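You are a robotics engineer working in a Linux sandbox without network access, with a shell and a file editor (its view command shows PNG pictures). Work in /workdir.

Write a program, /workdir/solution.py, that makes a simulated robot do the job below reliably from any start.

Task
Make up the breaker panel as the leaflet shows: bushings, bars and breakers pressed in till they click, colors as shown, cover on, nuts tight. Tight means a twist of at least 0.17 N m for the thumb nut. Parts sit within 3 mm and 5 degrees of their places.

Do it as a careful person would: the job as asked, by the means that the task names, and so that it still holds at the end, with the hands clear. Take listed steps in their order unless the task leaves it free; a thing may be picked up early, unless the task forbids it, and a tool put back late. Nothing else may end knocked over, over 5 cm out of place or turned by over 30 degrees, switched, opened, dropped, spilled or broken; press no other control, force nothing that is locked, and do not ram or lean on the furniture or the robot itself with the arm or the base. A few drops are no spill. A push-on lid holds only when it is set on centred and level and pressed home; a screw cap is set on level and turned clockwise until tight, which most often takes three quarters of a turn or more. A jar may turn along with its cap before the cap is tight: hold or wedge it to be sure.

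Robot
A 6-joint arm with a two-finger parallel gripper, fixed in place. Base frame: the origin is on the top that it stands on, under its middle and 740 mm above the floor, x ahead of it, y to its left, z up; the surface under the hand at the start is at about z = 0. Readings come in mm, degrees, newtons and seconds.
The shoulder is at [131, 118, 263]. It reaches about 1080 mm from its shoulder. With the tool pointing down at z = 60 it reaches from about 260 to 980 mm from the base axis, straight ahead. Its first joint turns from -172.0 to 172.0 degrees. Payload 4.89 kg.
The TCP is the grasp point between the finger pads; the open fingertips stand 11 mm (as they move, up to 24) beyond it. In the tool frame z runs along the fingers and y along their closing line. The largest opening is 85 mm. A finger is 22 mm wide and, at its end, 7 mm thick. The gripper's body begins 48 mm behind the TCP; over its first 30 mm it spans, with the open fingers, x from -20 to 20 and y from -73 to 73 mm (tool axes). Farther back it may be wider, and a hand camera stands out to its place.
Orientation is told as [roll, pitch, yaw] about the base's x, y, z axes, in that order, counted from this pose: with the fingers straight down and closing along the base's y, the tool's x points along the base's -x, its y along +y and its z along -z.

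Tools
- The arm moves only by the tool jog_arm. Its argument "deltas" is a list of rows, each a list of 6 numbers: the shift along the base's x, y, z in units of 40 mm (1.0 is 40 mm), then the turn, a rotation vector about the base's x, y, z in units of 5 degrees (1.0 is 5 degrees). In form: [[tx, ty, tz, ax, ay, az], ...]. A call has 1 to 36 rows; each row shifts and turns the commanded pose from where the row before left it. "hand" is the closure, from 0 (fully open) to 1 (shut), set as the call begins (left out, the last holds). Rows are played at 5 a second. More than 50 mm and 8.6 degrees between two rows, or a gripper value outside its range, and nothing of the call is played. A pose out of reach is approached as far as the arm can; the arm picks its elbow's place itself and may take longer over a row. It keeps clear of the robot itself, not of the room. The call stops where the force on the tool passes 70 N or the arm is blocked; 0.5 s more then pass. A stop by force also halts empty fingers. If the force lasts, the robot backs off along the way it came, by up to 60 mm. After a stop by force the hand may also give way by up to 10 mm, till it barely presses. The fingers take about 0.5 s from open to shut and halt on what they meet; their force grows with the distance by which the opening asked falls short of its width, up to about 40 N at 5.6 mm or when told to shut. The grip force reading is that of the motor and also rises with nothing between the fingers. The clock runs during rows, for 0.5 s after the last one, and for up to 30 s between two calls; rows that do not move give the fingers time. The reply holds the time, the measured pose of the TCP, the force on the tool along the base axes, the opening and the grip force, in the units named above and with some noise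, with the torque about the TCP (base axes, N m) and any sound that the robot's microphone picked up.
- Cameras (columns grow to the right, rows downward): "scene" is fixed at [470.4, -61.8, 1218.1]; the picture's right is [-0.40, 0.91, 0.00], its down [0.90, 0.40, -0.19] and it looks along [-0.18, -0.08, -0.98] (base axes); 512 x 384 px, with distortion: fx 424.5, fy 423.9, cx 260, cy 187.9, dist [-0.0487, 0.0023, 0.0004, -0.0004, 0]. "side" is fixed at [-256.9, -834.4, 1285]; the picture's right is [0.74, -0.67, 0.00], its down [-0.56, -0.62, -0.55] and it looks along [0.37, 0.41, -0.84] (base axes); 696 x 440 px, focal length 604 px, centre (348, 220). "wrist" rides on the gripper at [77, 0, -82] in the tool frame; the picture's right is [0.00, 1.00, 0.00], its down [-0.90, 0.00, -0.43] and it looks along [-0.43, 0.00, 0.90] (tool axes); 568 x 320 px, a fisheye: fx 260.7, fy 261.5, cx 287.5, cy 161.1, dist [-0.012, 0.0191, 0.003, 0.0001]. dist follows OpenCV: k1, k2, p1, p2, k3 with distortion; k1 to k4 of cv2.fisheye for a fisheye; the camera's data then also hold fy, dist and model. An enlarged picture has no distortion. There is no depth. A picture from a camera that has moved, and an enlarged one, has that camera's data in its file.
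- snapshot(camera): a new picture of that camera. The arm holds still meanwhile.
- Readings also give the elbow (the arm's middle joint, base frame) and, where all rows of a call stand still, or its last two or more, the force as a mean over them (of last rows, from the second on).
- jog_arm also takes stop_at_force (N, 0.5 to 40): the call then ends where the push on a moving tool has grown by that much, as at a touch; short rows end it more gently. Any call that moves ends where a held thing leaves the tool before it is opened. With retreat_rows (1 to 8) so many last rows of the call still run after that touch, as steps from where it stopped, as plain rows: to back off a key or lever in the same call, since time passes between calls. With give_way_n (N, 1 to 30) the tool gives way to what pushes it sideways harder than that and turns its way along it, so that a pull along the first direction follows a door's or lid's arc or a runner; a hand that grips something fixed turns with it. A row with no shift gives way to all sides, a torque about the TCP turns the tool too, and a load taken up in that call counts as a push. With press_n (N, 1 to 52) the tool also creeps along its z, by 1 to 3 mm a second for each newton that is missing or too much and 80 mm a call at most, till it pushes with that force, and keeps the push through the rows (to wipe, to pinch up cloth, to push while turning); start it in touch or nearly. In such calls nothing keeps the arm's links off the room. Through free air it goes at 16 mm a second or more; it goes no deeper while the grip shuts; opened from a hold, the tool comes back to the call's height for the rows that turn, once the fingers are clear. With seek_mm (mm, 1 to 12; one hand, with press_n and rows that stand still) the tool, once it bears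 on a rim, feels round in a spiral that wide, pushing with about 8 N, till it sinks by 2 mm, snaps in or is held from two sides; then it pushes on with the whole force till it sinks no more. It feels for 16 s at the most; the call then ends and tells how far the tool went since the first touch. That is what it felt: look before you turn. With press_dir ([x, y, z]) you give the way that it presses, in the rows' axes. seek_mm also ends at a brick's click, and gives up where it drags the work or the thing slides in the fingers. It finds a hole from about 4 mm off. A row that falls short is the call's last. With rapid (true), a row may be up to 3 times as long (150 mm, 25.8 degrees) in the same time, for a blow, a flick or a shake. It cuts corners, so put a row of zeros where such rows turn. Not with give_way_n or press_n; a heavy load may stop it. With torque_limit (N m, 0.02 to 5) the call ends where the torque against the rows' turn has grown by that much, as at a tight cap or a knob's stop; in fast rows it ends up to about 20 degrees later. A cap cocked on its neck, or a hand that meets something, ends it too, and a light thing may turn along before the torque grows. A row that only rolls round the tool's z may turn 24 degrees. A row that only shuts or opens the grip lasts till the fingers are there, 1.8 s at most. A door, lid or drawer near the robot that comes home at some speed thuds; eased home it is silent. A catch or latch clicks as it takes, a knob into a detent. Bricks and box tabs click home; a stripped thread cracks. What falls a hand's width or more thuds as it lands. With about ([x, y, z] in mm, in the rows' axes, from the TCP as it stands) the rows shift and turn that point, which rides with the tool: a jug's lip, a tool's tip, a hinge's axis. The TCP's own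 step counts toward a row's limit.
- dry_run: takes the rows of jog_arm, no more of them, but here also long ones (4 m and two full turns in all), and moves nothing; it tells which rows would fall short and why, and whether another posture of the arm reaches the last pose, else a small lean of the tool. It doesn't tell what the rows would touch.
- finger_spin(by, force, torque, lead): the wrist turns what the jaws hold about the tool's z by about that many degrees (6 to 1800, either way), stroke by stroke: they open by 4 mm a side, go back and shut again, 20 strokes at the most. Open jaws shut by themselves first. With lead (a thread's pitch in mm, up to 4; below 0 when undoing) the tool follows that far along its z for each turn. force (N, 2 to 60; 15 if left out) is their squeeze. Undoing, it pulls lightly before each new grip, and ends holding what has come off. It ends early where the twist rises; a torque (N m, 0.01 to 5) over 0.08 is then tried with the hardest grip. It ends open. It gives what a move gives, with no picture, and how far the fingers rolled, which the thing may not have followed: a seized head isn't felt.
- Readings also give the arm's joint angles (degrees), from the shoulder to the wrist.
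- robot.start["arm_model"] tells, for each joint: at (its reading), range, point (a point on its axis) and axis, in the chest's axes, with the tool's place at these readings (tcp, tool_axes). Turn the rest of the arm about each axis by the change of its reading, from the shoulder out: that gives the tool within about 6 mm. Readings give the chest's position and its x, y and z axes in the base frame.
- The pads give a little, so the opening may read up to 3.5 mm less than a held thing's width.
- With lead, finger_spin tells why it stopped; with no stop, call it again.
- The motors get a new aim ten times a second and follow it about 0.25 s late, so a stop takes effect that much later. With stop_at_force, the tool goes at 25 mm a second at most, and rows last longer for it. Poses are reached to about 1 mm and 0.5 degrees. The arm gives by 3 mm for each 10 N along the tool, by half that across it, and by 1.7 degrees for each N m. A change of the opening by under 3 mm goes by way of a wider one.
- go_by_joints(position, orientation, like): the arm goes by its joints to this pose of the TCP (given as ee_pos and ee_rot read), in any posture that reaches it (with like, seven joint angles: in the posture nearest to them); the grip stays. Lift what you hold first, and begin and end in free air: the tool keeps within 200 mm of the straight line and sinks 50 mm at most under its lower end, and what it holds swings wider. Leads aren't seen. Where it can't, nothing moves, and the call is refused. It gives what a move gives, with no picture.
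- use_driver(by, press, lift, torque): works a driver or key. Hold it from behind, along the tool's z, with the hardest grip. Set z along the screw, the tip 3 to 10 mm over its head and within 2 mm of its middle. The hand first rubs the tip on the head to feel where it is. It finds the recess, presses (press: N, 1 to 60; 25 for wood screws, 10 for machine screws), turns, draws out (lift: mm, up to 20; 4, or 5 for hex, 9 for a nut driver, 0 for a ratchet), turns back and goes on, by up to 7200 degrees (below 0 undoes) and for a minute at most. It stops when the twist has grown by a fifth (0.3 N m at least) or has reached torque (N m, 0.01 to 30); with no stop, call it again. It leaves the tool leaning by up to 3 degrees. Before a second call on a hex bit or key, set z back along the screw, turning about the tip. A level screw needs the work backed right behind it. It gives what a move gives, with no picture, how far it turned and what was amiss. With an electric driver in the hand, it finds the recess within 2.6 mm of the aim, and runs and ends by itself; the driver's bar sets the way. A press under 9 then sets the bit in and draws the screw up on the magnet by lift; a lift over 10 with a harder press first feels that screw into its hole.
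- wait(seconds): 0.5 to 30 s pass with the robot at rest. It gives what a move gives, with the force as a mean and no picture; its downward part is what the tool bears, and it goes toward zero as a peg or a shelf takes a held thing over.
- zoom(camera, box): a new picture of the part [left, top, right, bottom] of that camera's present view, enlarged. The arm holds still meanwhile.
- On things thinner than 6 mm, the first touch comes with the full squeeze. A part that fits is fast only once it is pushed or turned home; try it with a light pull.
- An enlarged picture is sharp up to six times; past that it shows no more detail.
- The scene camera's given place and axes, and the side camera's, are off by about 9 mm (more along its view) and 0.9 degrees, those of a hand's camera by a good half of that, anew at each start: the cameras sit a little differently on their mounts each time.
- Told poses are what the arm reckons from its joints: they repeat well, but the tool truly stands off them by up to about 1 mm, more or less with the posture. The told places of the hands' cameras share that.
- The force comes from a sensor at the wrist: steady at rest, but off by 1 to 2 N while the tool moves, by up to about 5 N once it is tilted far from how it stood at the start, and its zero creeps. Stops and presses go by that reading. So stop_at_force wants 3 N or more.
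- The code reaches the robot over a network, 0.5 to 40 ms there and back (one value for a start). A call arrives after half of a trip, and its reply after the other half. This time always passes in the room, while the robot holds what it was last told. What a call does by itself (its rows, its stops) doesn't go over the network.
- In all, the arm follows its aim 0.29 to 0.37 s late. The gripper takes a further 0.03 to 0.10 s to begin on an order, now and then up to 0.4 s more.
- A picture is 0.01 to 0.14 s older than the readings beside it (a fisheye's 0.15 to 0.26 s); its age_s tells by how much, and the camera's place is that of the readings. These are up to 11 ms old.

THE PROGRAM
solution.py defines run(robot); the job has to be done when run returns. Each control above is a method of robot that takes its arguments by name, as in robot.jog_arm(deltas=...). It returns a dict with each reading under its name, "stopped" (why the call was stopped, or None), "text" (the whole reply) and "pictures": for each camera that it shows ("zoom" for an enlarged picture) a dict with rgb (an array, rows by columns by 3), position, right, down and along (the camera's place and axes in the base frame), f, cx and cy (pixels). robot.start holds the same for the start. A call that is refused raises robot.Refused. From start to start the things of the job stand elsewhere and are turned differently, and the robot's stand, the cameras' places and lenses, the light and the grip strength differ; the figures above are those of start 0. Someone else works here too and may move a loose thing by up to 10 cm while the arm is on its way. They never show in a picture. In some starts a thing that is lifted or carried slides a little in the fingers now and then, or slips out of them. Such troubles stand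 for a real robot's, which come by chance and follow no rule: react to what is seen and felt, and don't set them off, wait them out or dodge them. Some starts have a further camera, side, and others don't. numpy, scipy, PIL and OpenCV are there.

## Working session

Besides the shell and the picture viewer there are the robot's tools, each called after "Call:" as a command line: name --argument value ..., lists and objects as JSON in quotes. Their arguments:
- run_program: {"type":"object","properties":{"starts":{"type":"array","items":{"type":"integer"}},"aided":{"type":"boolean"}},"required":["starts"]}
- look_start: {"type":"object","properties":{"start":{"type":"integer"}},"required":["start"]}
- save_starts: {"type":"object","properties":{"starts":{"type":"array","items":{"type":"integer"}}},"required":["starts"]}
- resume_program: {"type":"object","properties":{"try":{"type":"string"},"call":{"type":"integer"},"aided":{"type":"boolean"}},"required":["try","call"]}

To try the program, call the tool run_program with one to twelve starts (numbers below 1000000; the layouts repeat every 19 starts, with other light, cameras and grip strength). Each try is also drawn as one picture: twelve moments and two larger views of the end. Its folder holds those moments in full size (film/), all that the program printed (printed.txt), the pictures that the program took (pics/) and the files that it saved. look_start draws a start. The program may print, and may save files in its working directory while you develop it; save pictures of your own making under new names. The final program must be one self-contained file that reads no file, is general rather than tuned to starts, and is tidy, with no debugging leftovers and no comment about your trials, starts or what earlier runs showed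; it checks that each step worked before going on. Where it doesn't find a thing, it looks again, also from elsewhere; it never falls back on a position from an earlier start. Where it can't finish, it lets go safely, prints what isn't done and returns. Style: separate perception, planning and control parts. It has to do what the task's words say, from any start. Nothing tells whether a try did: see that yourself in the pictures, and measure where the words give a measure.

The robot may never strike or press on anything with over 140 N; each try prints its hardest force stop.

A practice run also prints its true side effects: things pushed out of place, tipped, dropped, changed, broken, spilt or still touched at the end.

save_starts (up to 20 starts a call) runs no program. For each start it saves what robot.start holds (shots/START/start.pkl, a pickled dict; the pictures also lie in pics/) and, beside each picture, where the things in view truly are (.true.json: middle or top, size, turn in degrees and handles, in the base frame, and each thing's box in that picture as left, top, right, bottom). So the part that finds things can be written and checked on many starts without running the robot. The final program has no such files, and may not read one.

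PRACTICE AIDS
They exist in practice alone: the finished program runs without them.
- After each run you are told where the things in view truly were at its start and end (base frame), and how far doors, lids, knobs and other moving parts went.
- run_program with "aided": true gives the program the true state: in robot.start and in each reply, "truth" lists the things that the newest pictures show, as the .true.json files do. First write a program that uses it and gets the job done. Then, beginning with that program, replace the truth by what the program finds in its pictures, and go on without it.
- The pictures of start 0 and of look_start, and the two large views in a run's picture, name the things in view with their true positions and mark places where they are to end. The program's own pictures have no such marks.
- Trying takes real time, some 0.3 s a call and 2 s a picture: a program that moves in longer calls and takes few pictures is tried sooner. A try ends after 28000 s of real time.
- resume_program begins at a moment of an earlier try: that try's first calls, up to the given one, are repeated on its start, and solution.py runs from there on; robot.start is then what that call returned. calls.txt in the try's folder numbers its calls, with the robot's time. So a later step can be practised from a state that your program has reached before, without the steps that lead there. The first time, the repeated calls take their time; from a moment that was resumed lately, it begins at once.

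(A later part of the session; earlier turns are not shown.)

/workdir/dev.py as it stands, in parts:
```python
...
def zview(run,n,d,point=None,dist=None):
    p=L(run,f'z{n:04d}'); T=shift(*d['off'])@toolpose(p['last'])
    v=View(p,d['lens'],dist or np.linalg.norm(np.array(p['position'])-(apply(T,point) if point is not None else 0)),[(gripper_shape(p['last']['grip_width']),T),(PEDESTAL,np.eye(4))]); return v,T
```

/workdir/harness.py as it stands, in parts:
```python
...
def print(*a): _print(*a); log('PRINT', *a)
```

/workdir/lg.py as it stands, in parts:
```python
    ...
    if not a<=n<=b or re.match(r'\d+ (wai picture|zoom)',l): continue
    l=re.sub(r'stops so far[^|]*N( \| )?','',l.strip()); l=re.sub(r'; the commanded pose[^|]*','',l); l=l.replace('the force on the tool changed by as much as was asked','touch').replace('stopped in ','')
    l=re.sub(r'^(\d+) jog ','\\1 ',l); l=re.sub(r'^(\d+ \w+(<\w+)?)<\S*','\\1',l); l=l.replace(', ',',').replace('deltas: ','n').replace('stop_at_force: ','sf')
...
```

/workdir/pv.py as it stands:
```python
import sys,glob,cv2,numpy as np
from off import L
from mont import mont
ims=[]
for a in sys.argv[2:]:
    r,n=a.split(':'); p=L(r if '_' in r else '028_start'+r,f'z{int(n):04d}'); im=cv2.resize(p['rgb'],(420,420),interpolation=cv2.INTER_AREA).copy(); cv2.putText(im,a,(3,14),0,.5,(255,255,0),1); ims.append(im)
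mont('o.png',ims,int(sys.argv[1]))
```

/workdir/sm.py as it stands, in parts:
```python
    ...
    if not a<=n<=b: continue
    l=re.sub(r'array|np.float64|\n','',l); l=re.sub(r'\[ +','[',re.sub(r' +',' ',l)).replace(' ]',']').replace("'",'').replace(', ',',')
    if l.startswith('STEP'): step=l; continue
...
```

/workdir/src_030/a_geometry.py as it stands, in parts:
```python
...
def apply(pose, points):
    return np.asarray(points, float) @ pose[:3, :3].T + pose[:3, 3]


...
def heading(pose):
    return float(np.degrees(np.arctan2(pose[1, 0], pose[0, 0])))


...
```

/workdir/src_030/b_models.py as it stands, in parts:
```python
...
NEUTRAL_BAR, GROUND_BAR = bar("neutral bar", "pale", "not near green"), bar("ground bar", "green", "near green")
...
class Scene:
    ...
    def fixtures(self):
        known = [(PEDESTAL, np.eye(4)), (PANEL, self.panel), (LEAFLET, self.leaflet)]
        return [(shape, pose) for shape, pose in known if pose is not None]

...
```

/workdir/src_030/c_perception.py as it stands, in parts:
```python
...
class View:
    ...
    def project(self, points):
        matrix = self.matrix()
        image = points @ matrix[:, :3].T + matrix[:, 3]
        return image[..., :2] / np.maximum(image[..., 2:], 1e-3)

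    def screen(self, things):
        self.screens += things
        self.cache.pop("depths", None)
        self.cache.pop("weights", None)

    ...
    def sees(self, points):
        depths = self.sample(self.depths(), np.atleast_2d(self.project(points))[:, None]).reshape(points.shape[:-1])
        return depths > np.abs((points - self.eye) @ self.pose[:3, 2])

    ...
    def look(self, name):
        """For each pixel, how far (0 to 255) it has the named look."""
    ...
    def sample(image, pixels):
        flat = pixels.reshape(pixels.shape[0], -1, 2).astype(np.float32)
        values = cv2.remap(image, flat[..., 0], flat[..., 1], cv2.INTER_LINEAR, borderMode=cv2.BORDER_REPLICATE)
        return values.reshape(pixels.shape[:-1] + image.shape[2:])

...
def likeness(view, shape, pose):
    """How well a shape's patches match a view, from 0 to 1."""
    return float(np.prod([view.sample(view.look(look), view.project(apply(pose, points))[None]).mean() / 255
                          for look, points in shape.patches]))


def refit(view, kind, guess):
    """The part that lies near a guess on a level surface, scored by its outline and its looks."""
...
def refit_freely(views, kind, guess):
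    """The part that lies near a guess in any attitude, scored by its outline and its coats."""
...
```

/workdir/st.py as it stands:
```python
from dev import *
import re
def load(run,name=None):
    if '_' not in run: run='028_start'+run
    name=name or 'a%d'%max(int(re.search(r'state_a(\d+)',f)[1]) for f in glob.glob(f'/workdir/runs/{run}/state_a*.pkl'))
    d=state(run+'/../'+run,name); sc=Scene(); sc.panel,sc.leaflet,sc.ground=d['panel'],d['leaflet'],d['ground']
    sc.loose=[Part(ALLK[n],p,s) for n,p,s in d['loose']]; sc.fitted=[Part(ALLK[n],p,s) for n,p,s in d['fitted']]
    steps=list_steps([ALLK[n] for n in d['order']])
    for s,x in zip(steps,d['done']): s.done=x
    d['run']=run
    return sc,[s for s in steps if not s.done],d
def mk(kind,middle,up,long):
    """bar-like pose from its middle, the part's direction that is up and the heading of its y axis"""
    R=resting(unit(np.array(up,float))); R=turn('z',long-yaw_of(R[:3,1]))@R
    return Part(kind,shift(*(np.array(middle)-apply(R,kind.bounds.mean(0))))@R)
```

```bash
cd /workdir && python pv.py 4 030_start42:156 030_start42:160 030_start42:164 030_start42:168 030_start42:144 030_start42:148 030_start42:172 030_start42:176 && cat > t29.py <<'EOF'
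from st import *
sc,steps,d=load('030_start42','a3')
g=[p for p in sc.loose if p.kind is GROUND_BAR][0]; print(g.middle,heading(g.pose),g.score)
for n in (156,160,164,168,172,176):
    v,T=zview('030_start42',n,d,dist=340 if n<170 else 230); v.screen(sc.fixtures())
    r=refit(v,GROUND_BAR,g.pose); print(n, v.sees(apply(g.pose,g.kind.corners)).mean(), r.middle, r.score, likeness(v,GROUND_BAR.shape,r.pose),[round(float(v.sample(v.look(look), v.project(apply(r.pose, points))[None]).mean() / 255),2) for look,points in GROUND_BAR.shape.patches], refit_freely([v],GROUND_BAR,g.pose).score, refit_freely([v],NEUTRAL_BAR,g.pose).score)
EOF
python t29.py; sed -n 1,175p src/c_perception.py
```

```text
[ 147.45 -547.02   11.98] 28.763575971919078 0.8604635671760762
156 1.0 [ 148.29 -548.46   11.98] 0.30841223256021294 0.37983275663206456 [1.0, 1.0, 1.0, 0.76, 0.5] 0.7721712872098135 0.7721712872098135
160 1.0 [ 149.22 -547.54   11.98] 0.6123959908432828 0.37745098039215685 [1.0, 1.0, 1.0, 0.75, 0.5] 0.7386635630624468 0.7386635630624468
164 1.0 [ 146.8  -547.49   11.98] 0.5808432698119315 0.5408875913110343 [0.87, 1.0, 1.0, 0.99, 0.63] 0.7201807831162702 0.7201807831162702
168 1.0 [ 147.91 -549.28   11.98] 0.6258622594200629 0.7426788776114682 [0.86, 1.0, 0.93, 0.97, 0.95] 0.6398761467839512 0.6398761467839512
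172 1.0 [ 146.83 -547.98   11.98] 0.6496681626263373 0.49166666666666664 [1.0, 1.0, 1.0, 0.98, 0.5] 0.772573954226012 0.772573954226012
176 1.0 [ 147.05 -548.06   11.98] 0.8682705750626717 0.814471357170319 [1.0, 1.0, 1.0, 0.83, 0.98] 0.8767820647055847 0.8767820647055847


# ======================================================================================
# Perception
# ======================================================================================

def ramp(values, start, end):
    return np.clip((values - start) / (end - start), 0, 1).astype(np.float32)


@dataclass
class Lens:
    """What is learned about the hand camera: how it sits on its mount, and the colour that it gives the table."""
    mount: np.ndarray = field(default_factory=lambda: np.eye(4))
    white: np.ndarray = field(default_factory=lambda: np.full(3, 150.0))

    def balance(self, views):
        pixels = np.vstack([view.rgb[::4, ::4].reshape(-1, 3) for view in views]).astype(float)
        brightness = pixels.mean(1)
        low, high = np.percentile(brightness, [65, 90])
        self.white = np.median(pixels[(brightness >= low) & (brightness <= high)], axis=0)


class View:
    """An enlarged picture of the hand camera, with the things that stand in its way."""
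    FAR = 1e4

    def __init__(self, picture, lens, distance, screens=()):
        self.rgb, self.lens, self.screens = picture["rgb"], lens, list(screens)
        self.focal, self.middle = picture["f"], np.array([picture["cx"], picture["cy"]]) - 0.5
        self.pixels_per_mm = self.focal / distance
        self.told = shift(*picture["position"])
        self.told[:3, :3] = Rotation.from_matrix(np.c_[picture["right"], picture["down"], picture["along"]]).as_matrix()
        self.cache = {}

    @property
    def pose(self):
        return self.told @ self.lens.mount

    @property
    def eye(self):
        return self.pose[:3, 3]

    def matrix(self):
        optics = np.array([[self.focal, 0, self.middle[0]], [0, self.focal, self.middle[1]], [0, 0, 1]])
        return optics @ inverse(self.pose)[:3]

    def project(self, points):
        matrix = self.matrix()
        image = points @ matrix[:, :3].T + matrix[:, 3]
        return image[..., :2] / np.maximum(image[..., 2:], 1e-3)

    def screen(self, things):
        self.screens += things
        self.cache.pop("depths", None)
        self.cache.pop("weights", None)

    def rays(self):
        """The ray of every third pixel, in the base frame and one unit long along the view."""
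        rows, columns = np.indices(self.rgb.shape[:2])[:, 1::3, 1::3]
        return np.dstack([(columns - self.middle[0]) / self.focal, (rows - self.middle[1]) / self.focal, np.ones(rows.shape)]) @ self.pose[:3, :3].T

    def depths(self):
        """For each pixel, how far along the view the first screen lies; 0 along the picture's border."""
        if "depths" not in self.cache:
            rays = self.rays()
            depths = [shape.entry(apply(inverse(pose), self.eye), rays.reshape(-1, 3) @ pose[:3, :3], -1.5) for shape, pose in self.screens]
            depths = np.min([np.full(rays[..., 0].size, self.FAR), *depths], axis=0).reshape(rays.shape[:2])
            self.cache["depths"] = cv2.resize(np.float32(np.pad(depths[2:-2, 2:-2], 2)), self.rgb.shape[1::-1], interpolation=cv2.INTER_NEAREST)
        return self.cache["depths"]

    def sees(self, points):
        depths = self.sample(self.depths(), np.atleast_2d(self.project(points))[:, None]).reshape(points.shape[:-1])
        return depths > np.abs((points - self.eye) @ self.pose[:3, 2])

    def weights(self):
        """How much each pixel counts: most where it looks straight down, nothing where a screen covers it."""
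        if "weights" not in self.cache:
            steepness = cv2.resize(np.float32(np.clip(-unit(self.rays())[..., 2], 0, 1) ** 10), self.rgb.shape[1::-1])
            self.cache["weights"] = steepness * (self.depths() == self.FAR)
        return self.cache["weights"]

    def kernel(self, size):
        return cv2.getStructuringElement(cv2.MORPH_ELLIPSE, (max(3, int(size * self.pixels_per_mm) | 1),) * 2)

    def look(self, name):
        """For each pixel, how far (0 to 255) it has the named look."""
        if name.startswith("not "):
            return 255 - self.look(name[4:])
        if name not in self.cache:
            near = name.startswith("near ")
            self.cache[name] = cv2.dilate(self.look(name[5:]), self.kernel(6)) if near else np.uint8(255 * self.judge(name))
        return self.cache[name]

    def judge(self, name):
        red, green, blue = np.moveaxis(self.rgb.astype(np.float32) / self.lens.white.astype(np.float32), -1, 0)
        most, least = np.maximum(np.maximum(red, green), blue), np.minimum(np.minimum(red, green), blue)

        def excess(amount, start, end):
            return ramp(amount / (np.minimum(most, 0.7) + 0.12), start, end)

        def stands_out(level, size, operation, start, end):
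            return ramp(cv2.morphologyEx(np.log(level + 0.15), operation, self.kernel(size)), start, end)

        return {
            "dark": lambda: ramp(most, 0.62, 0.42),
            "dull": lambda: ramp(most, 1.0, 0.55),
            "light": lambda: ramp(least, 0.45, 0.65),
            "white": lambda: ramp(least, 0.55, 0.8),
            "slate": lambda: ramp(most, 1.05, 0.7) * excess(most - least, 0.35, 0.22),
            "red": lambda: excess(red - np.maximum(green, blue), 0.22, 0.38),
            "blue": lambda: excess(blue - red, 0.25, 0.4) * excess(blue - green, 0.08, 0.18),
            "green": lambda: excess(green - np.maximum(red, blue), 0.05, 0.15),
            "yellow": lambda: excess(np.minimum(red, green) - blue, 0.22, 0.38),
            "gold": lambda: np.maximum(excess(np.minimum(red, green) - blue, 0.1, 0.22), ramp(self.rgb[..., :2].min(2), 240.0, 252.0)),
            "copper": lambda: excess(red - blue, 0.2, 0.4),
            "pale": lambda: ramp(least, 0.25, 0.5) * excess(most - least, 0.35, 0.22),
            "plain": lambda: ramp(most, 1.0, 0.7) * excess(most - least, 0.35, 0.22) * (1 - 0.3 * ramp(self.roughness(), 0.012, 0.03)),
            "chalk": lambda: stands_out(least, 7, cv2.MORPH_TOPHAT, 0.25, 0.6),
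            "spot": lambda: stands_out(least, 10, cv2.MORPH_TOPHAT, 0.15, 0.5),
            "pit": lambda: stands_out(most, 10, cv2.MORPH_BLACKHAT, 0.15, 0.5),
            "ink": lambda: cv2.dilate(stands_out(most, 4, cv2.MORPH_BLACKHAT, 0.05, 0.2), self.kernel(1.6)),
        }[name]()

    def smooth(self):
        if "smooth" not in self.cache:
            self.cache["smooth"] = cv2.GaussianBlur(np.log(self.rgb / self.lens.white + 0.15).astype(np.float32), (0, 0), 1.0)
        return self.cache["smooth"]

    def slopes(self):
        return [cv2.Sobel(self.smooth(), -1, *order) / 8 for order in ((1, 0), (0, 1))]

    def roughness(self):
        return cv2.GaussianBlur(np.linalg.norm(np.dstack(self.slopes()), axis=2), (0, 0), 1.2 * self.pixels_per_mm)

    def strokes(self, reach):
        """For each pixel and each of eight directions, how clearly (0 to 255) an edge runs that way within reach."""
        cosine, sine = np.moveaxis(self.grain(), -1, 0)
        angles = np.arange(8) * np.pi / 4
        return np.dstack([cv2.dilate(np.uint8(255 * ramp(-cosine * np.cos(angle) - sine * np.sin(angle) - 0.6 * np.hypot(cosine, sine), 0.02, 0.16)),
                                     self.kernel(2 * reach)) for angle in angles])

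    def grain(self):
        """The direction of the edges near each pixel, as cosine and sine of the doubled angle."""
        if "grain" not in self.cache:
            across, down = self.slopes()
            power = (across ** 2 + down ** 2).sum(2) + 0.02 ** 2
            both = np.dstack([(across ** 2 - down ** 2).sum(2) / power, 2 * (across * down).sum(2) / power])
            self.cache["grain"] = cv2.GaussianBlur(both, (0, 0), 0.4 * self.pixels_per_mm)
        return self.cache["grain"]

    @staticmethod
    def sample(image, pixels):
        flat = pixels.reshape(pixels.shape[0], -1, 2).astype(np.float32)
        values = cv2.remap(image, flat[..., 0], flat[..., 1], cv2.INTER_LINEAR, borderMode=cv2.BORDER_REPLICATE)
        return values.reshape(pixels.shape[:-1] + image.shape[2:])

    def normals(self, points, tangents):
        along = unit(self.project(points + 0.1 * tangents) - self.project(points))
        return np.c_[-along[:, 1], along[:, 0]]

    def edges(self, points, tangents, reach):
        """For each outline point the edge found beside it: its pixel, its normal and how far it is to be trusted."""
        pixels, normals = self.project(points), self.normals(points, tangents)
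        reach = max(1.5, reach * self.pixels_per_mm)
        steps = np.arange(-reach - 1, reach + 1.01, 0.5)
        along = np.c_[normals[:, 1], -normals[:, 0]][:, None, None] * np.linspace(-1, 1, 5)[:, None] * max(2.0, 0.45 * reach)
        profile = self.sample(self.smooth(), pixels[:, None, None] + normals[:, None, None] * steps[:, None, None] + along).mean(2)
        slope, steps = np.linalg.norm(profile[:, 2:] - profile[:, :-2], axis=-1), steps[1:-1]
        peak = (slope[:, 1:-1] >= slope[:, 2:]) & (slope[:, 1:-1] > slope[:, :-2])
        merit = np.sqrt(slope[:, 1:-1]) * peak * np.exp(-(steps[1:-1] / reach) ** 2)
        rows, best = np.arange(len(pixels)), merit.argmax(1) + 1
        before, top, after = (slope[rows, best + k] for k in (-1, 0, 1))
        offset = steps[best] + 0.25 * (before - after) / np.minimum(before - 2 * top + after, -1e-6)
        return pixels + normals * np.clip(offset, -reach, reach)[:, None], normals, ramp(top, 0.015, 0.08) * (merit.max(1) > 0)
```

View /workdir/o.png

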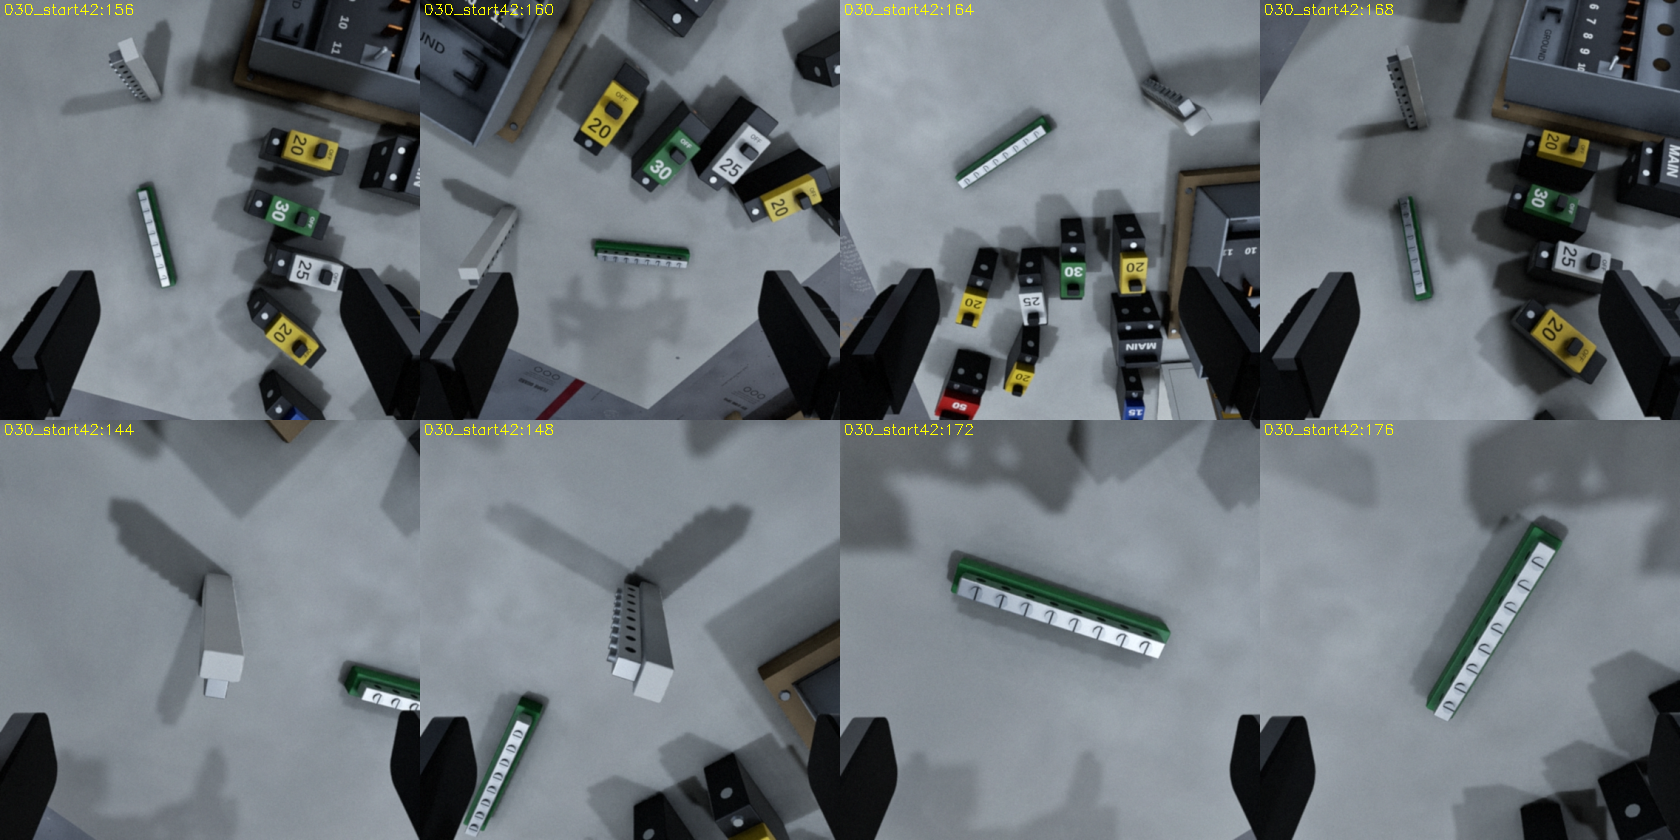

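```bash
cd /workdir && sed -n '/^class Shape/,$p' src/a_geometry.py; sed -n 175,300p src/c_perception.py
```

```text
class Shape:
    """A rigid thing: solid boxes and drums, the edges that a camera sees, and how it looks.

    Patches tell its looks from above while it is upright, coats those of its solids from any side.
    """

    def __init__(self, spacing=3.0):
        self.spacing = spacing
        self.boxes, self.drums, self.patches, self.coats = [], [], [], []
        self.points, self.tangents = np.zeros((0, 3)), np.zeros((0, 3))
        self.marks = []

    def line(self, start, end):
        start, end = np.array(start, float), np.array(end, float)
        count = max(2, int(np.linalg.norm(end - start) / self.spacing + 0.37))
        share = (np.arange(count)[:, None] + 1.0) / (count + 1)
        self.points = np.vstack([self.points, start + share * (end - start)])
        self.tangents = np.vstack([self.tangents, np.tile(unit(end - start), (count, 1))])
        return self

    def frame(self, xs, ys, z):
        for x in xs:
            self.line((x, ys[0], z), (x, ys[1], z))
        for y in ys:
            self.line((xs[0], y, z), (xs[1], y, z))
        return self

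    def ring(self, radius, z, centre=(0.0, 0.0)):
        angles = np.linspace(0, 2 * np.pi, max(12, int(8 * radius / self.spacing + 0.37)), endpoint=False)
        cos, sin, zero = np.cos(angles), np.sin(angles), np.zeros_like(angles)
        self.points = np.vstack([self.points, np.c_[centre[0] + radius * cos, centre[1] + radius * sin, zero + z]])
        self.tangents = np.vstack([self.tangents, np.c_[-sin, cos, zero]])
        return self

    def box(self, xs, ys, zs, look=None):
        self.boxes.append(np.array([xs, ys, zs], float).T)
        if look:
            inner = lattice(*(np.linspace(low, high, 2 * int((high - low) / 16) + 3)[1::2] for low, high in (xs, ys, zs)))
            self.coats.append((look, Shape().box(xs, ys, zs), inner))
        for x, y in itertools.product(xs, ys):
            self.line((x, y, zs[0]), (x, y, zs[1]))
        return self.frame(xs, ys, zs[0]).frame(xs, ys, zs[1])

    def drum(self, radius, zs, look=None):
        self.drums.append((radius, *zs))
        if look:
            self.coats.append((look, Shape().drum(radius, zs), Shape().ring(radius - 2.5, np.mean(zs)).points))
        return self.ring(radius, zs[0]).ring(radius, zs[1])

    def mark(self, figure, pose):
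        """Draw a flat figure on a face, which looks along the pose's z."""
        self.marks.append((pose[:3, 2], apply(pose, figure.points), figure.tangents @ pose[:3, :3].T))
        return self

    def patch(self, look, points):
        self.patches.append((look, np.asarray(points, float)))
        return self

    def distance(self, points):
        """About how far points lie outside the shape; below 0 inside it."""
        gaps = [np.maximum(low - points, points - high).max(-1) for low, high in self.boxes]
        gaps += [np.max([np.linalg.norm(points[..., :2], axis=-1) - radius, bottom - points[..., 2], points[..., 2] - top], axis=0)
                 for radius, bottom, top in self.drums]
        return np.min(gaps, axis=0)

    def entry(self, eye, rays, slack=0.0):
        """At what multiple of each ray from the eye the shape, shrunk by some slack, is first met."""
        rays = np.where(np.abs(rays) < 1e-9, 1e-9, rays)
        spans = []
        for low, high in self.boxes:
            first, second = (low + slack - eye) / rays, (high - slack - eye) / rays
            spans.append((np.minimum(first, second).max(1), np.maximum(first, second).min(1)))
        for radius, bottom, top in self.drums:
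            first, second = (bottom + slack - eye[2]) / rays[:, 2], (top - slack - eye[2]) / rays[:, 2]
            square = (rays[:, :2] ** 2).sum(1)
            nearest = -(rays[:, :2] @ eye[:2]) / square
            half = np.sqrt(np.maximum(nearest ** 2 - (eye[:2] @ eye[:2] - (radius - slack) ** 2) / square, 0))
            spans.append((np.maximum(np.minimum(first, second), nearest - half), np.minimum(np.maximum(first, second), nearest + half)))
        return np.min([np.where(np.maximum(enter, 0) < leave, enter, np.inf) for enter, leave in spans], axis=0)

    def hides(self, points, eye, slack=0.3):
        """Which points have this shape between themselves and the eye (all in the shape's frame)."""
        return self.entry(eye, points - eye, slack) < 1

    def outline(self, eye):
        """Edge points and their directions that are in view from the eye, with the drums' flanks and the marks."""
        flanks = Shape(self.spacing / 2)
        for radius, bottom, top in self.drums:
            if np.hypot(*eye[:2]) > 2 * radius:
                spread = np.arccos(radius / np.hypot(*eye[:2]))
                for angle in np.arctan2(eye[1], eye[0]) + np.array([spread, -spread]):
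                    x, y = radius * np.cos(angle), radius * np.sin(angle)
                    flanks.line((x, y, bottom), (x, y, top))
        marks = [edges for facing, *edges in self.marks if facing @ unit(eye) > 0.45]
        points, tangents = (np.vstack(rows) for rows in zip((self.points, self.tangents), (flanks.points, flanks.tangents), *marks))
        seen = ~self.hides(points, eye) & (np.abs((unit(eye - points) * tangents).sum(1)) < 0.95)
        return points[seen], tangents[seen]

    def skin(self, eye):
        """For each coated solid its look and those of its inner points that no other solid hides from the eye."""
        found = [(look, points[solid.entry(eye, points - eye) <= self.entry(eye, points - eye) + 1e-3]) for look, solid, points in self.coats]
        return [(look, points) for look, points in found if len(points)]

    def corners(self):
        """Points that span the shape."""
        spans = [lattice(*box.T) for box in self.boxes]
        spans += [Shape().ring(r, bottom).ring(r, top).points for r, bottom, top in self.drums]
        return np.vstack(spans)
        return pixels + normals * np.clip(offset, -reach, reach)[:, None], normals, ramp(top, 0.015, 0.08) * (merit.max(1) > 0)


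class Plan:
    """Views laid over each other as seen from above, to search for things by their patches."""
    MARGIN = 260.0

    def __init__(self, views, middle, reach, cell):
        self.views, self.cell, self.layers = views, cell, {}
        self.pad, self.size = int(self.MARGIN / cell), int(2 * reach / cell) + 1
        self.corner = np.asarray(middle[:2], float) - (self.size // 2) * cell

    def layer(self, look, z):
        if (look, z) not in self.layers:
            start, side = self.corner - self.pad * self.cell, self.size + 2 * self.pad
            plane = np.array([[0, self.cell, start[0]], [self.cell, 0, start[1]], [0, 0, z], [0, 0, 1]])
            total = np.zeros((side, side, 2), np.float32)
            for view in self.views:
                both = np.dstack([view.look(look) * view.weights(), view.weights()])
                both = cv2.blur(both, (int(self.cell * view.pixels_per_mm) | 1,) * 2)
                total += cv2.warpPerspective(both, view.matrix() @ plane, (side, side), flags=cv2.INTER_LINEAR | cv2.WARP_INVERSE_MAP)
            self.layers[look, z] = np.uint8((total[..., 0] + 0.08) / (total[..., 1] + 1e-3))
        return self.layers[look, z]

    def search(self, shape, rest, headings, count=1, spacing=20.0):
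        """The likeliest poses, with their scores, of a shape that rests as given and may be shifted and turned."""
        best, best_heading = np.zeros((2, self.size, self.size), np.float32)
        for angle in headings:
            score = np.ones_like(best)
            for look, points in shape.patches:
                total = np.zeros(best.shape, np.uint16)
                for x, y, z in apply(turn("z", angle) @ rest, points):
                    row, column = self.pad + round(x / self.cell), self.pad + round(y / self.cell)
                    total += self.layer(look, round(z))[row:row + self.size, column:column + self.size]
                score *= total * np.float32(1 / 255 / len(points))
            best_heading[score > best] = angle
            np.maximum(best, score, out=best)
        found = []
        for _ in range(count):
            row, column = np.unravel_index(best.argmax(), best.shape)
            x, y = self.corner + self.cell * np.array([row, column])
            found.append((float(best[row, column]), shift(x, y) @ turn("z", best_heading[row, column]) @ rest))
            cv2.circle(best, (int(column), int(row)), int(spacing / self.cell), 0, -1)
        return found


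class Volume:
    """What several views show at each point of the free space over a stretch of table, to search for parts however they lie."""
    WAYS = sphere(21.0)[:47]
    EDGE_SAMPLES, COAT_SAMPLES, HIGHEST = 50, 12, 92.0

    def __init__(self, views, middle, reach, kind):
        self.views, self.kind, self.cell, self.layers = views, kind, max(3.3 + reach / 100, kind.size / 25), {}
        self.pad, self.step = int(kind.size / self.cell) + 1, min(20.0, np.degrees(2.8 * self.cell / kind.size))
        tallest = max(np.ptp(kind.corners @ up) for up in kind.attitudes(self.step))
        side = np.arange(-int(reach / self.cell) - self.pad, int(reach / self.cell) + self.pad + 1) * self.cell
        heights = np.arange(0, self.HIGHEST + tallest + 2 * self.cell, self.cell)
        self.points = middle + np.stack(np.meshgrid(heights, side, side, indexing="ij")[::-1], axis=-1)
        self.pixels, self.seen = [view.project(self.points) for view in views], [view.sees(self.points) for view in views]
        self.count = np.sum(self.seen, axis=0, dtype=np.float32)
        strokes = [view.sample(view.strokes(self.cell), pixels) * seen[..., None] for view, pixels, seen in zip(views, self.pixels, self.seen)]
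        level, self.edges = self.points[len(heights) // 3], []
        for way in self.WAYS:
            total = np.zeros(self.count.shape, np.float32)
            for view, stroke in zip(views, strokes):
                across, down = np.moveaxis(view.project(level + way) - view.project(level), -1, 0)
                total += np.take_along_axis(stroke, np.round(np.arctan2(down, across) * 8 / np.pi).astype(int)[None, ..., None] % 8, -1)[..., 0]
            self.edges.append(np.uint8(5 * ((total / 255 + 0.4) / (self.count + 1.2)) ** 2 * 1.25 + 0.6).clip(0, 5).ravel())

    def layer(self, look):
        if look not in self.layers:
            total = sum(view.sample(cv2.dilate(view.look(look), view.kernel(self.cell)), pixels) * np.float32(seen)
                        for view, pixels, seen in zip(self.views, self.pixels, self.seen))
            self.layers[look] = np.uint8(21 * (total / 255 / (self.count + 0.3)) ** 2 + 0.5).ravel()
        return self.layers[look]

    def search(self):
        """For each way that the part may be turned, the score and the pose of its likeliest place."""
        kind, side, found = self.kind, self.points.shape[1], []
        strides, first = np.array([1, side, side * side]), self.pad * (side + 1)
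        length = (int(self.HIGHEST / self.cell) + 1) * side * side - 2 * first
        inside = np.pad(np.ones((side - 2 * self.pad,) * 2, np.uint8), self.pad)
        inside = 255 * np.tile(inside.ravel(), int(self.HIGHEST / self.cell) + 1)[first:first + length]

        def gather(layers, points):
            total = np.zeros(length, np.uint8)
            for layer, start in zip(layers, first + np.round(points / self.cell).astype(int) @ strides):
                total += layer[start:start + length]
            return total

        def evenly(count, samples):
            return np.linspace(0, count, samples, endpoint=False).astype(int)

        for up in kind.attitudes(self.step):
            rest, eye = kind.laid(up), kind.bounds.mean(0) + 400 * up
            points, tangents = kind.shape.outline(eye)
            chosen, skin = evenly(len(points), self.EDGE_SAMPLES), kind.shape.skin(eye)
            for angle in np.arange(0, 360, self.step):
                pose = turn("z", angle) @ rest
                ways = np.abs(tangents[chosen] @ pose[:3, :3].T @ self.WAYS.T).argmax(1)
                score = gather([self.edges[way] for way in ways], apply(pose, points[chosen])) & inside
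                for look, inner in skin:
                    coat = gather(itertools.repeat(self.layer(look)), apply(pose, inner[evenly(len(inner), self.COAT_SAMPLES)]))
                    score = cv2.multiply(score, cv2.LUT(coat, np.uint8(255 * np.linspace(0.05, 1, 256) ** (1 / len(skin)))), scale=1 / 255).ravel()
                best = score.argmax()
                found.append((score[best] * len(points) ** 0.25, shift(*self.points.reshape(-1, 3)[first + best]) @ pose))
        return sorted(found, key=lambda hit: -hit[0])


def visible_outline(view, shape, pose):
    points, tangents = shape.outline(apply(inverse(pose), view.eye))
    points, tangents = apply(pose, points), tangents @ pose[:3, :3].T
    seen = view.sees(points)
    return points[seen], tangents[seen]


def fit_outline(views, shape, guess, frame, spans):
    """Move a shape till its outline lies on the pictures' edges. Returns its pose and the share of edges that agree.

    spans tells how far it may be shifted along and turned about the axes of the frame.
    """
    spans, local = np.array(spans, float), inverse(frame)
    size = np.linalg.norm(apply(local @ guess, shape.points), axis=1).mean()
    grain_step = np.r_[np.full(3, 1.0), np.full(3, np.degrees(1.0 / size))]

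    def motion(six):
```

```bash
cd /workdir && grep -E "PLAN_DRAG|jog (touch<drag|drag)|FIND_TUMBLED \(36" runs/030_start50/log.txt | sed -E 's/np.float64//; s/ +/ /g; s/<relocate[^ ]*//; s/stops so far[^|]*//; s/M \[[^]]*\]//; s/\(36, array\([^)]*\)//' | cut -c1-250 | head -36
```

```text
 FIND_TUMBLED , 'neutral bar [ 221. -132.5 33.6] up [ 1. -0.07 -0.04] h 115 s 0.93') 4.6s
 PLAN_DRAG ('[ 225.98 -132.7 65.96] [ 0. 0. -0.]', array([ 11.88, -11.88, 0. ])) 0.9s
125 jog touch<drag {deltas: 30, stop_at_force: 4} t226 [226.9, -132.0, 65.2] [0.1, 0.1, -0.2] F [0.7, 0.3, 1.4]  w 0.0 stopped in row 26: the force on the tool changed by as much as was asked; the commanded pose now lies on the row's line, as far alo
126 jog drag {deltas: 7, press_n: 7, stop_at_force: 25} t228 [238.1, -143.4, 65.9] [0.3, 0.5, -0.3] F [-3.5, 3.5, 7.0]  w 0.0 
 FIND_TUMBLED , 'neutral bar [ 225.3 -140.8 33.5] up [-1. 0.08 -0.05] h -60 s 0.89') 3.9s
 PLAN_DRAG ('[ 230.43 -141.65 65.98] [ 0. 0. -0.]', array([ 7., -0., -0.])) 1.3s
166 jog touch<drag {deltas: 30, stop_at_force: 4} t322 [231.0, -141.1, 65.6] [0.0, -0.2, 0.3] F [-0.4, 1.0, 1.4]  w 0.0 stopped in row 26: the force on the tool changed by as much as was asked; the commanded pose now lies on the row's line, as far al
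167 jog drag {deltas: 4, press_n: 7, stop_at_force: 25} t323 [236.0, -140.4, 65.7] [0.1, 0.2, 0.2] F [-4.7, 0.7, 6.1]  w 0.0 
 FIND_TUMBLED , 'neutral bar [ 225.9 -140.1 33.7] up [-1. 0.08 -0.05] h -67 s 0.92') 3.6s
 PLAN_DRAG ('[ 231.06 -141.18 66.13] [ 0. 0. -0.]', array([5.94, 5.94, 0. ])) 1.5s
207 jog touch<drag {deltas: 30, stop_at_force: 4} t417 [231.4, -140.7, 65.7] [0.2, -0.1, 0.0] F [-0.1, 0.6, 1.0]  w 0.0 stopped in row 26: the force on the tool changed by as much as was asked; the commanded pose now lies on the row's line, as far al
208 jog drag {deltas: 4, press_n: 7, stop_at_force: 25} t419 [236.4, -135.1, 65.4] [0.1, 0.3, 0.0] F [-3.9, -1.7, 6.5]  w 0.0 
 FIND_TUMBLED , 'neutral bar [ 228.1 -135.7 33.2] up [-1. 0.07 -0.06] h -62 s 0.90') 4.3s
 PLAN_DRAG ('[ 233.08 -137.16 65.7 ] [ 0. 0. -0.]', array([ -0. , -17.5, 0. ])) 0.9s
248 jog touch<drag {deltas: 30, stop_at_force: 4} t510 [233.7, -136.7, 65.5] [-0.2, 0.2, 0.1] F [-0.5, 1.0, 1.5]  w 0.0 stopped in row 25: the force on the tool changed by as much as was asked; the commanded pose now lies on the row's line, as far al
249 jog drag {deltas: 7, press_n: 7, stop_at_force: 25} t512 [232.4, -151.9, 66.2] [0.7, 0.5, 0.0] F [-4.3, 5.6, 8.6]  w 0.0 
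 FIND_TUMBLED , 'neutral bar [ 225. -150.2 34.3] up [-0.99 0.09 -0.06] h -67 s 0.87') 2.8s
 PLAN_DRAG None 0.8s
 FIND_TUMBLED , 'neutral bar [ 224.8 -150.2 33.5] up [-1. 0.09 -0.02] h -85 s 0.88') 2.1s
 PLAN_DRAG ('[ 229.85 -151.06 65.75] [ 0. 0. -0.]', array([20. , -0.01, -0. ])) 0.7s
319 jog touch<drag {deltas: 30, stop_at_force: 4} t652 [230.3, -150.6, 66.2] [0.2, 0.2, -0.1] F [0.0, 0.4, 0.7]  w 0.0 stopped in row 25: the force on the tool changed by as much as was asked; the commanded pose now lies on the row's line, as far alo
320 jog drag {deltas: 8, press_n: 7, stop_at_force: 25} t654 [250.3, -150.6, 63.0] [0.2, 0.2, -0.1] F [-0.3, 0.3, -0.8]  w 0.0 
 FIND_TUMBLED , 'neutral bar [ 222.5 -148.5 34.2] up [-1. 0.09 -0.02] h -89 s 0.92') 3.4s
 PLAN_DRAG ('[ 227.53 -149.41 66.39] [ 0. 0. -0.]', array([ 4.95, -4.95, 0. ])) 1.4s
359 jog touch<drag {deltas: 30, stop_at_force: 4} t744 [227.9, -148.7, 66.1] [0.2, -0.1, -0.1] F [-0.1, -0.1, 0.7]  w 0.0 stopped in row 25: the force on the tool changed by as much as was asked; the commanded pose now lies on the row's line, as far 
360 jog drag {deltas: 4, press_n: 7, stop_at_force: 25} t745 [231.5, -152.2, 66.3] [0.5, 0.2, -0.2] F [-4.8, 3.6, 7.0]  w 0.0 
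 FIND_TUMBLED , 'neutral bar [ 224.7 -151.7 33.9] up [ 1. -0.09 -0.03] h 100 s 0.90') 3.2s
 PLAN_DRAG ('[ 229.84 -153.21 66.27] [ 0. 0. -0.]', array([14.15, 14.14, 0. ])) 1.3s
400 jog touch<drag {deltas: 30, stop_at_force: 4} t838 [229.7, -153.1, 66.3] [0.1, 0.2, -0.2] F [-0.8, 0.3, 0.8]  w 0.0 stopped in row 25: the force on the tool changed by as much as was asked; the commanded pose now lies on the row's line, as far al
401 jog drag {deltas: 8, press_n: 7, stop_at_force: 25} t841 [243.2, -139.6, 65.4] [0.0, 0.5, 0.3] F [-4.2, -2.5, 5.7]  w 0.0 
 FIND_TUMBLED , 'neutral bar [ 227.3 -141.7 33.9] up [ 1. -0.08 -0.04] h 105 s 0.93') 3.1s
 PLAN_DRAG ('[ 232.39 -143.43 66.34] [ 0. 0. -0.]', array([ -0.01, -23.8 , 0. ])) 1.4s
441 jog touch<drag {deltas: 30, stop_at_force: 4} t945 [232.5, -143.5, 65.9] [-0.1, 0.0, -0.1] F [-0.5, 0.9, 1.3]  w 0.0 stopped in row 26: the force on the tool changed by as much as was asked; the commanded pose now lies on the row's line, as far a
442 jog drag {deltas: 9, press_n: 7, stop_at_force: 25} t948 [232.1, -165.8, 67.8] [0.1, 0.2, -0.2] F [-1.7, 4.1, 9.5]  w 0.0 
 FIND_TUMBLED , 'neutral bar [ 223.2 -161.6 35.1] up [-0.99 0.1 -0.08] h -60 s 0.83') 3.5s
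 PLAN_DRAG None 1.8s
```

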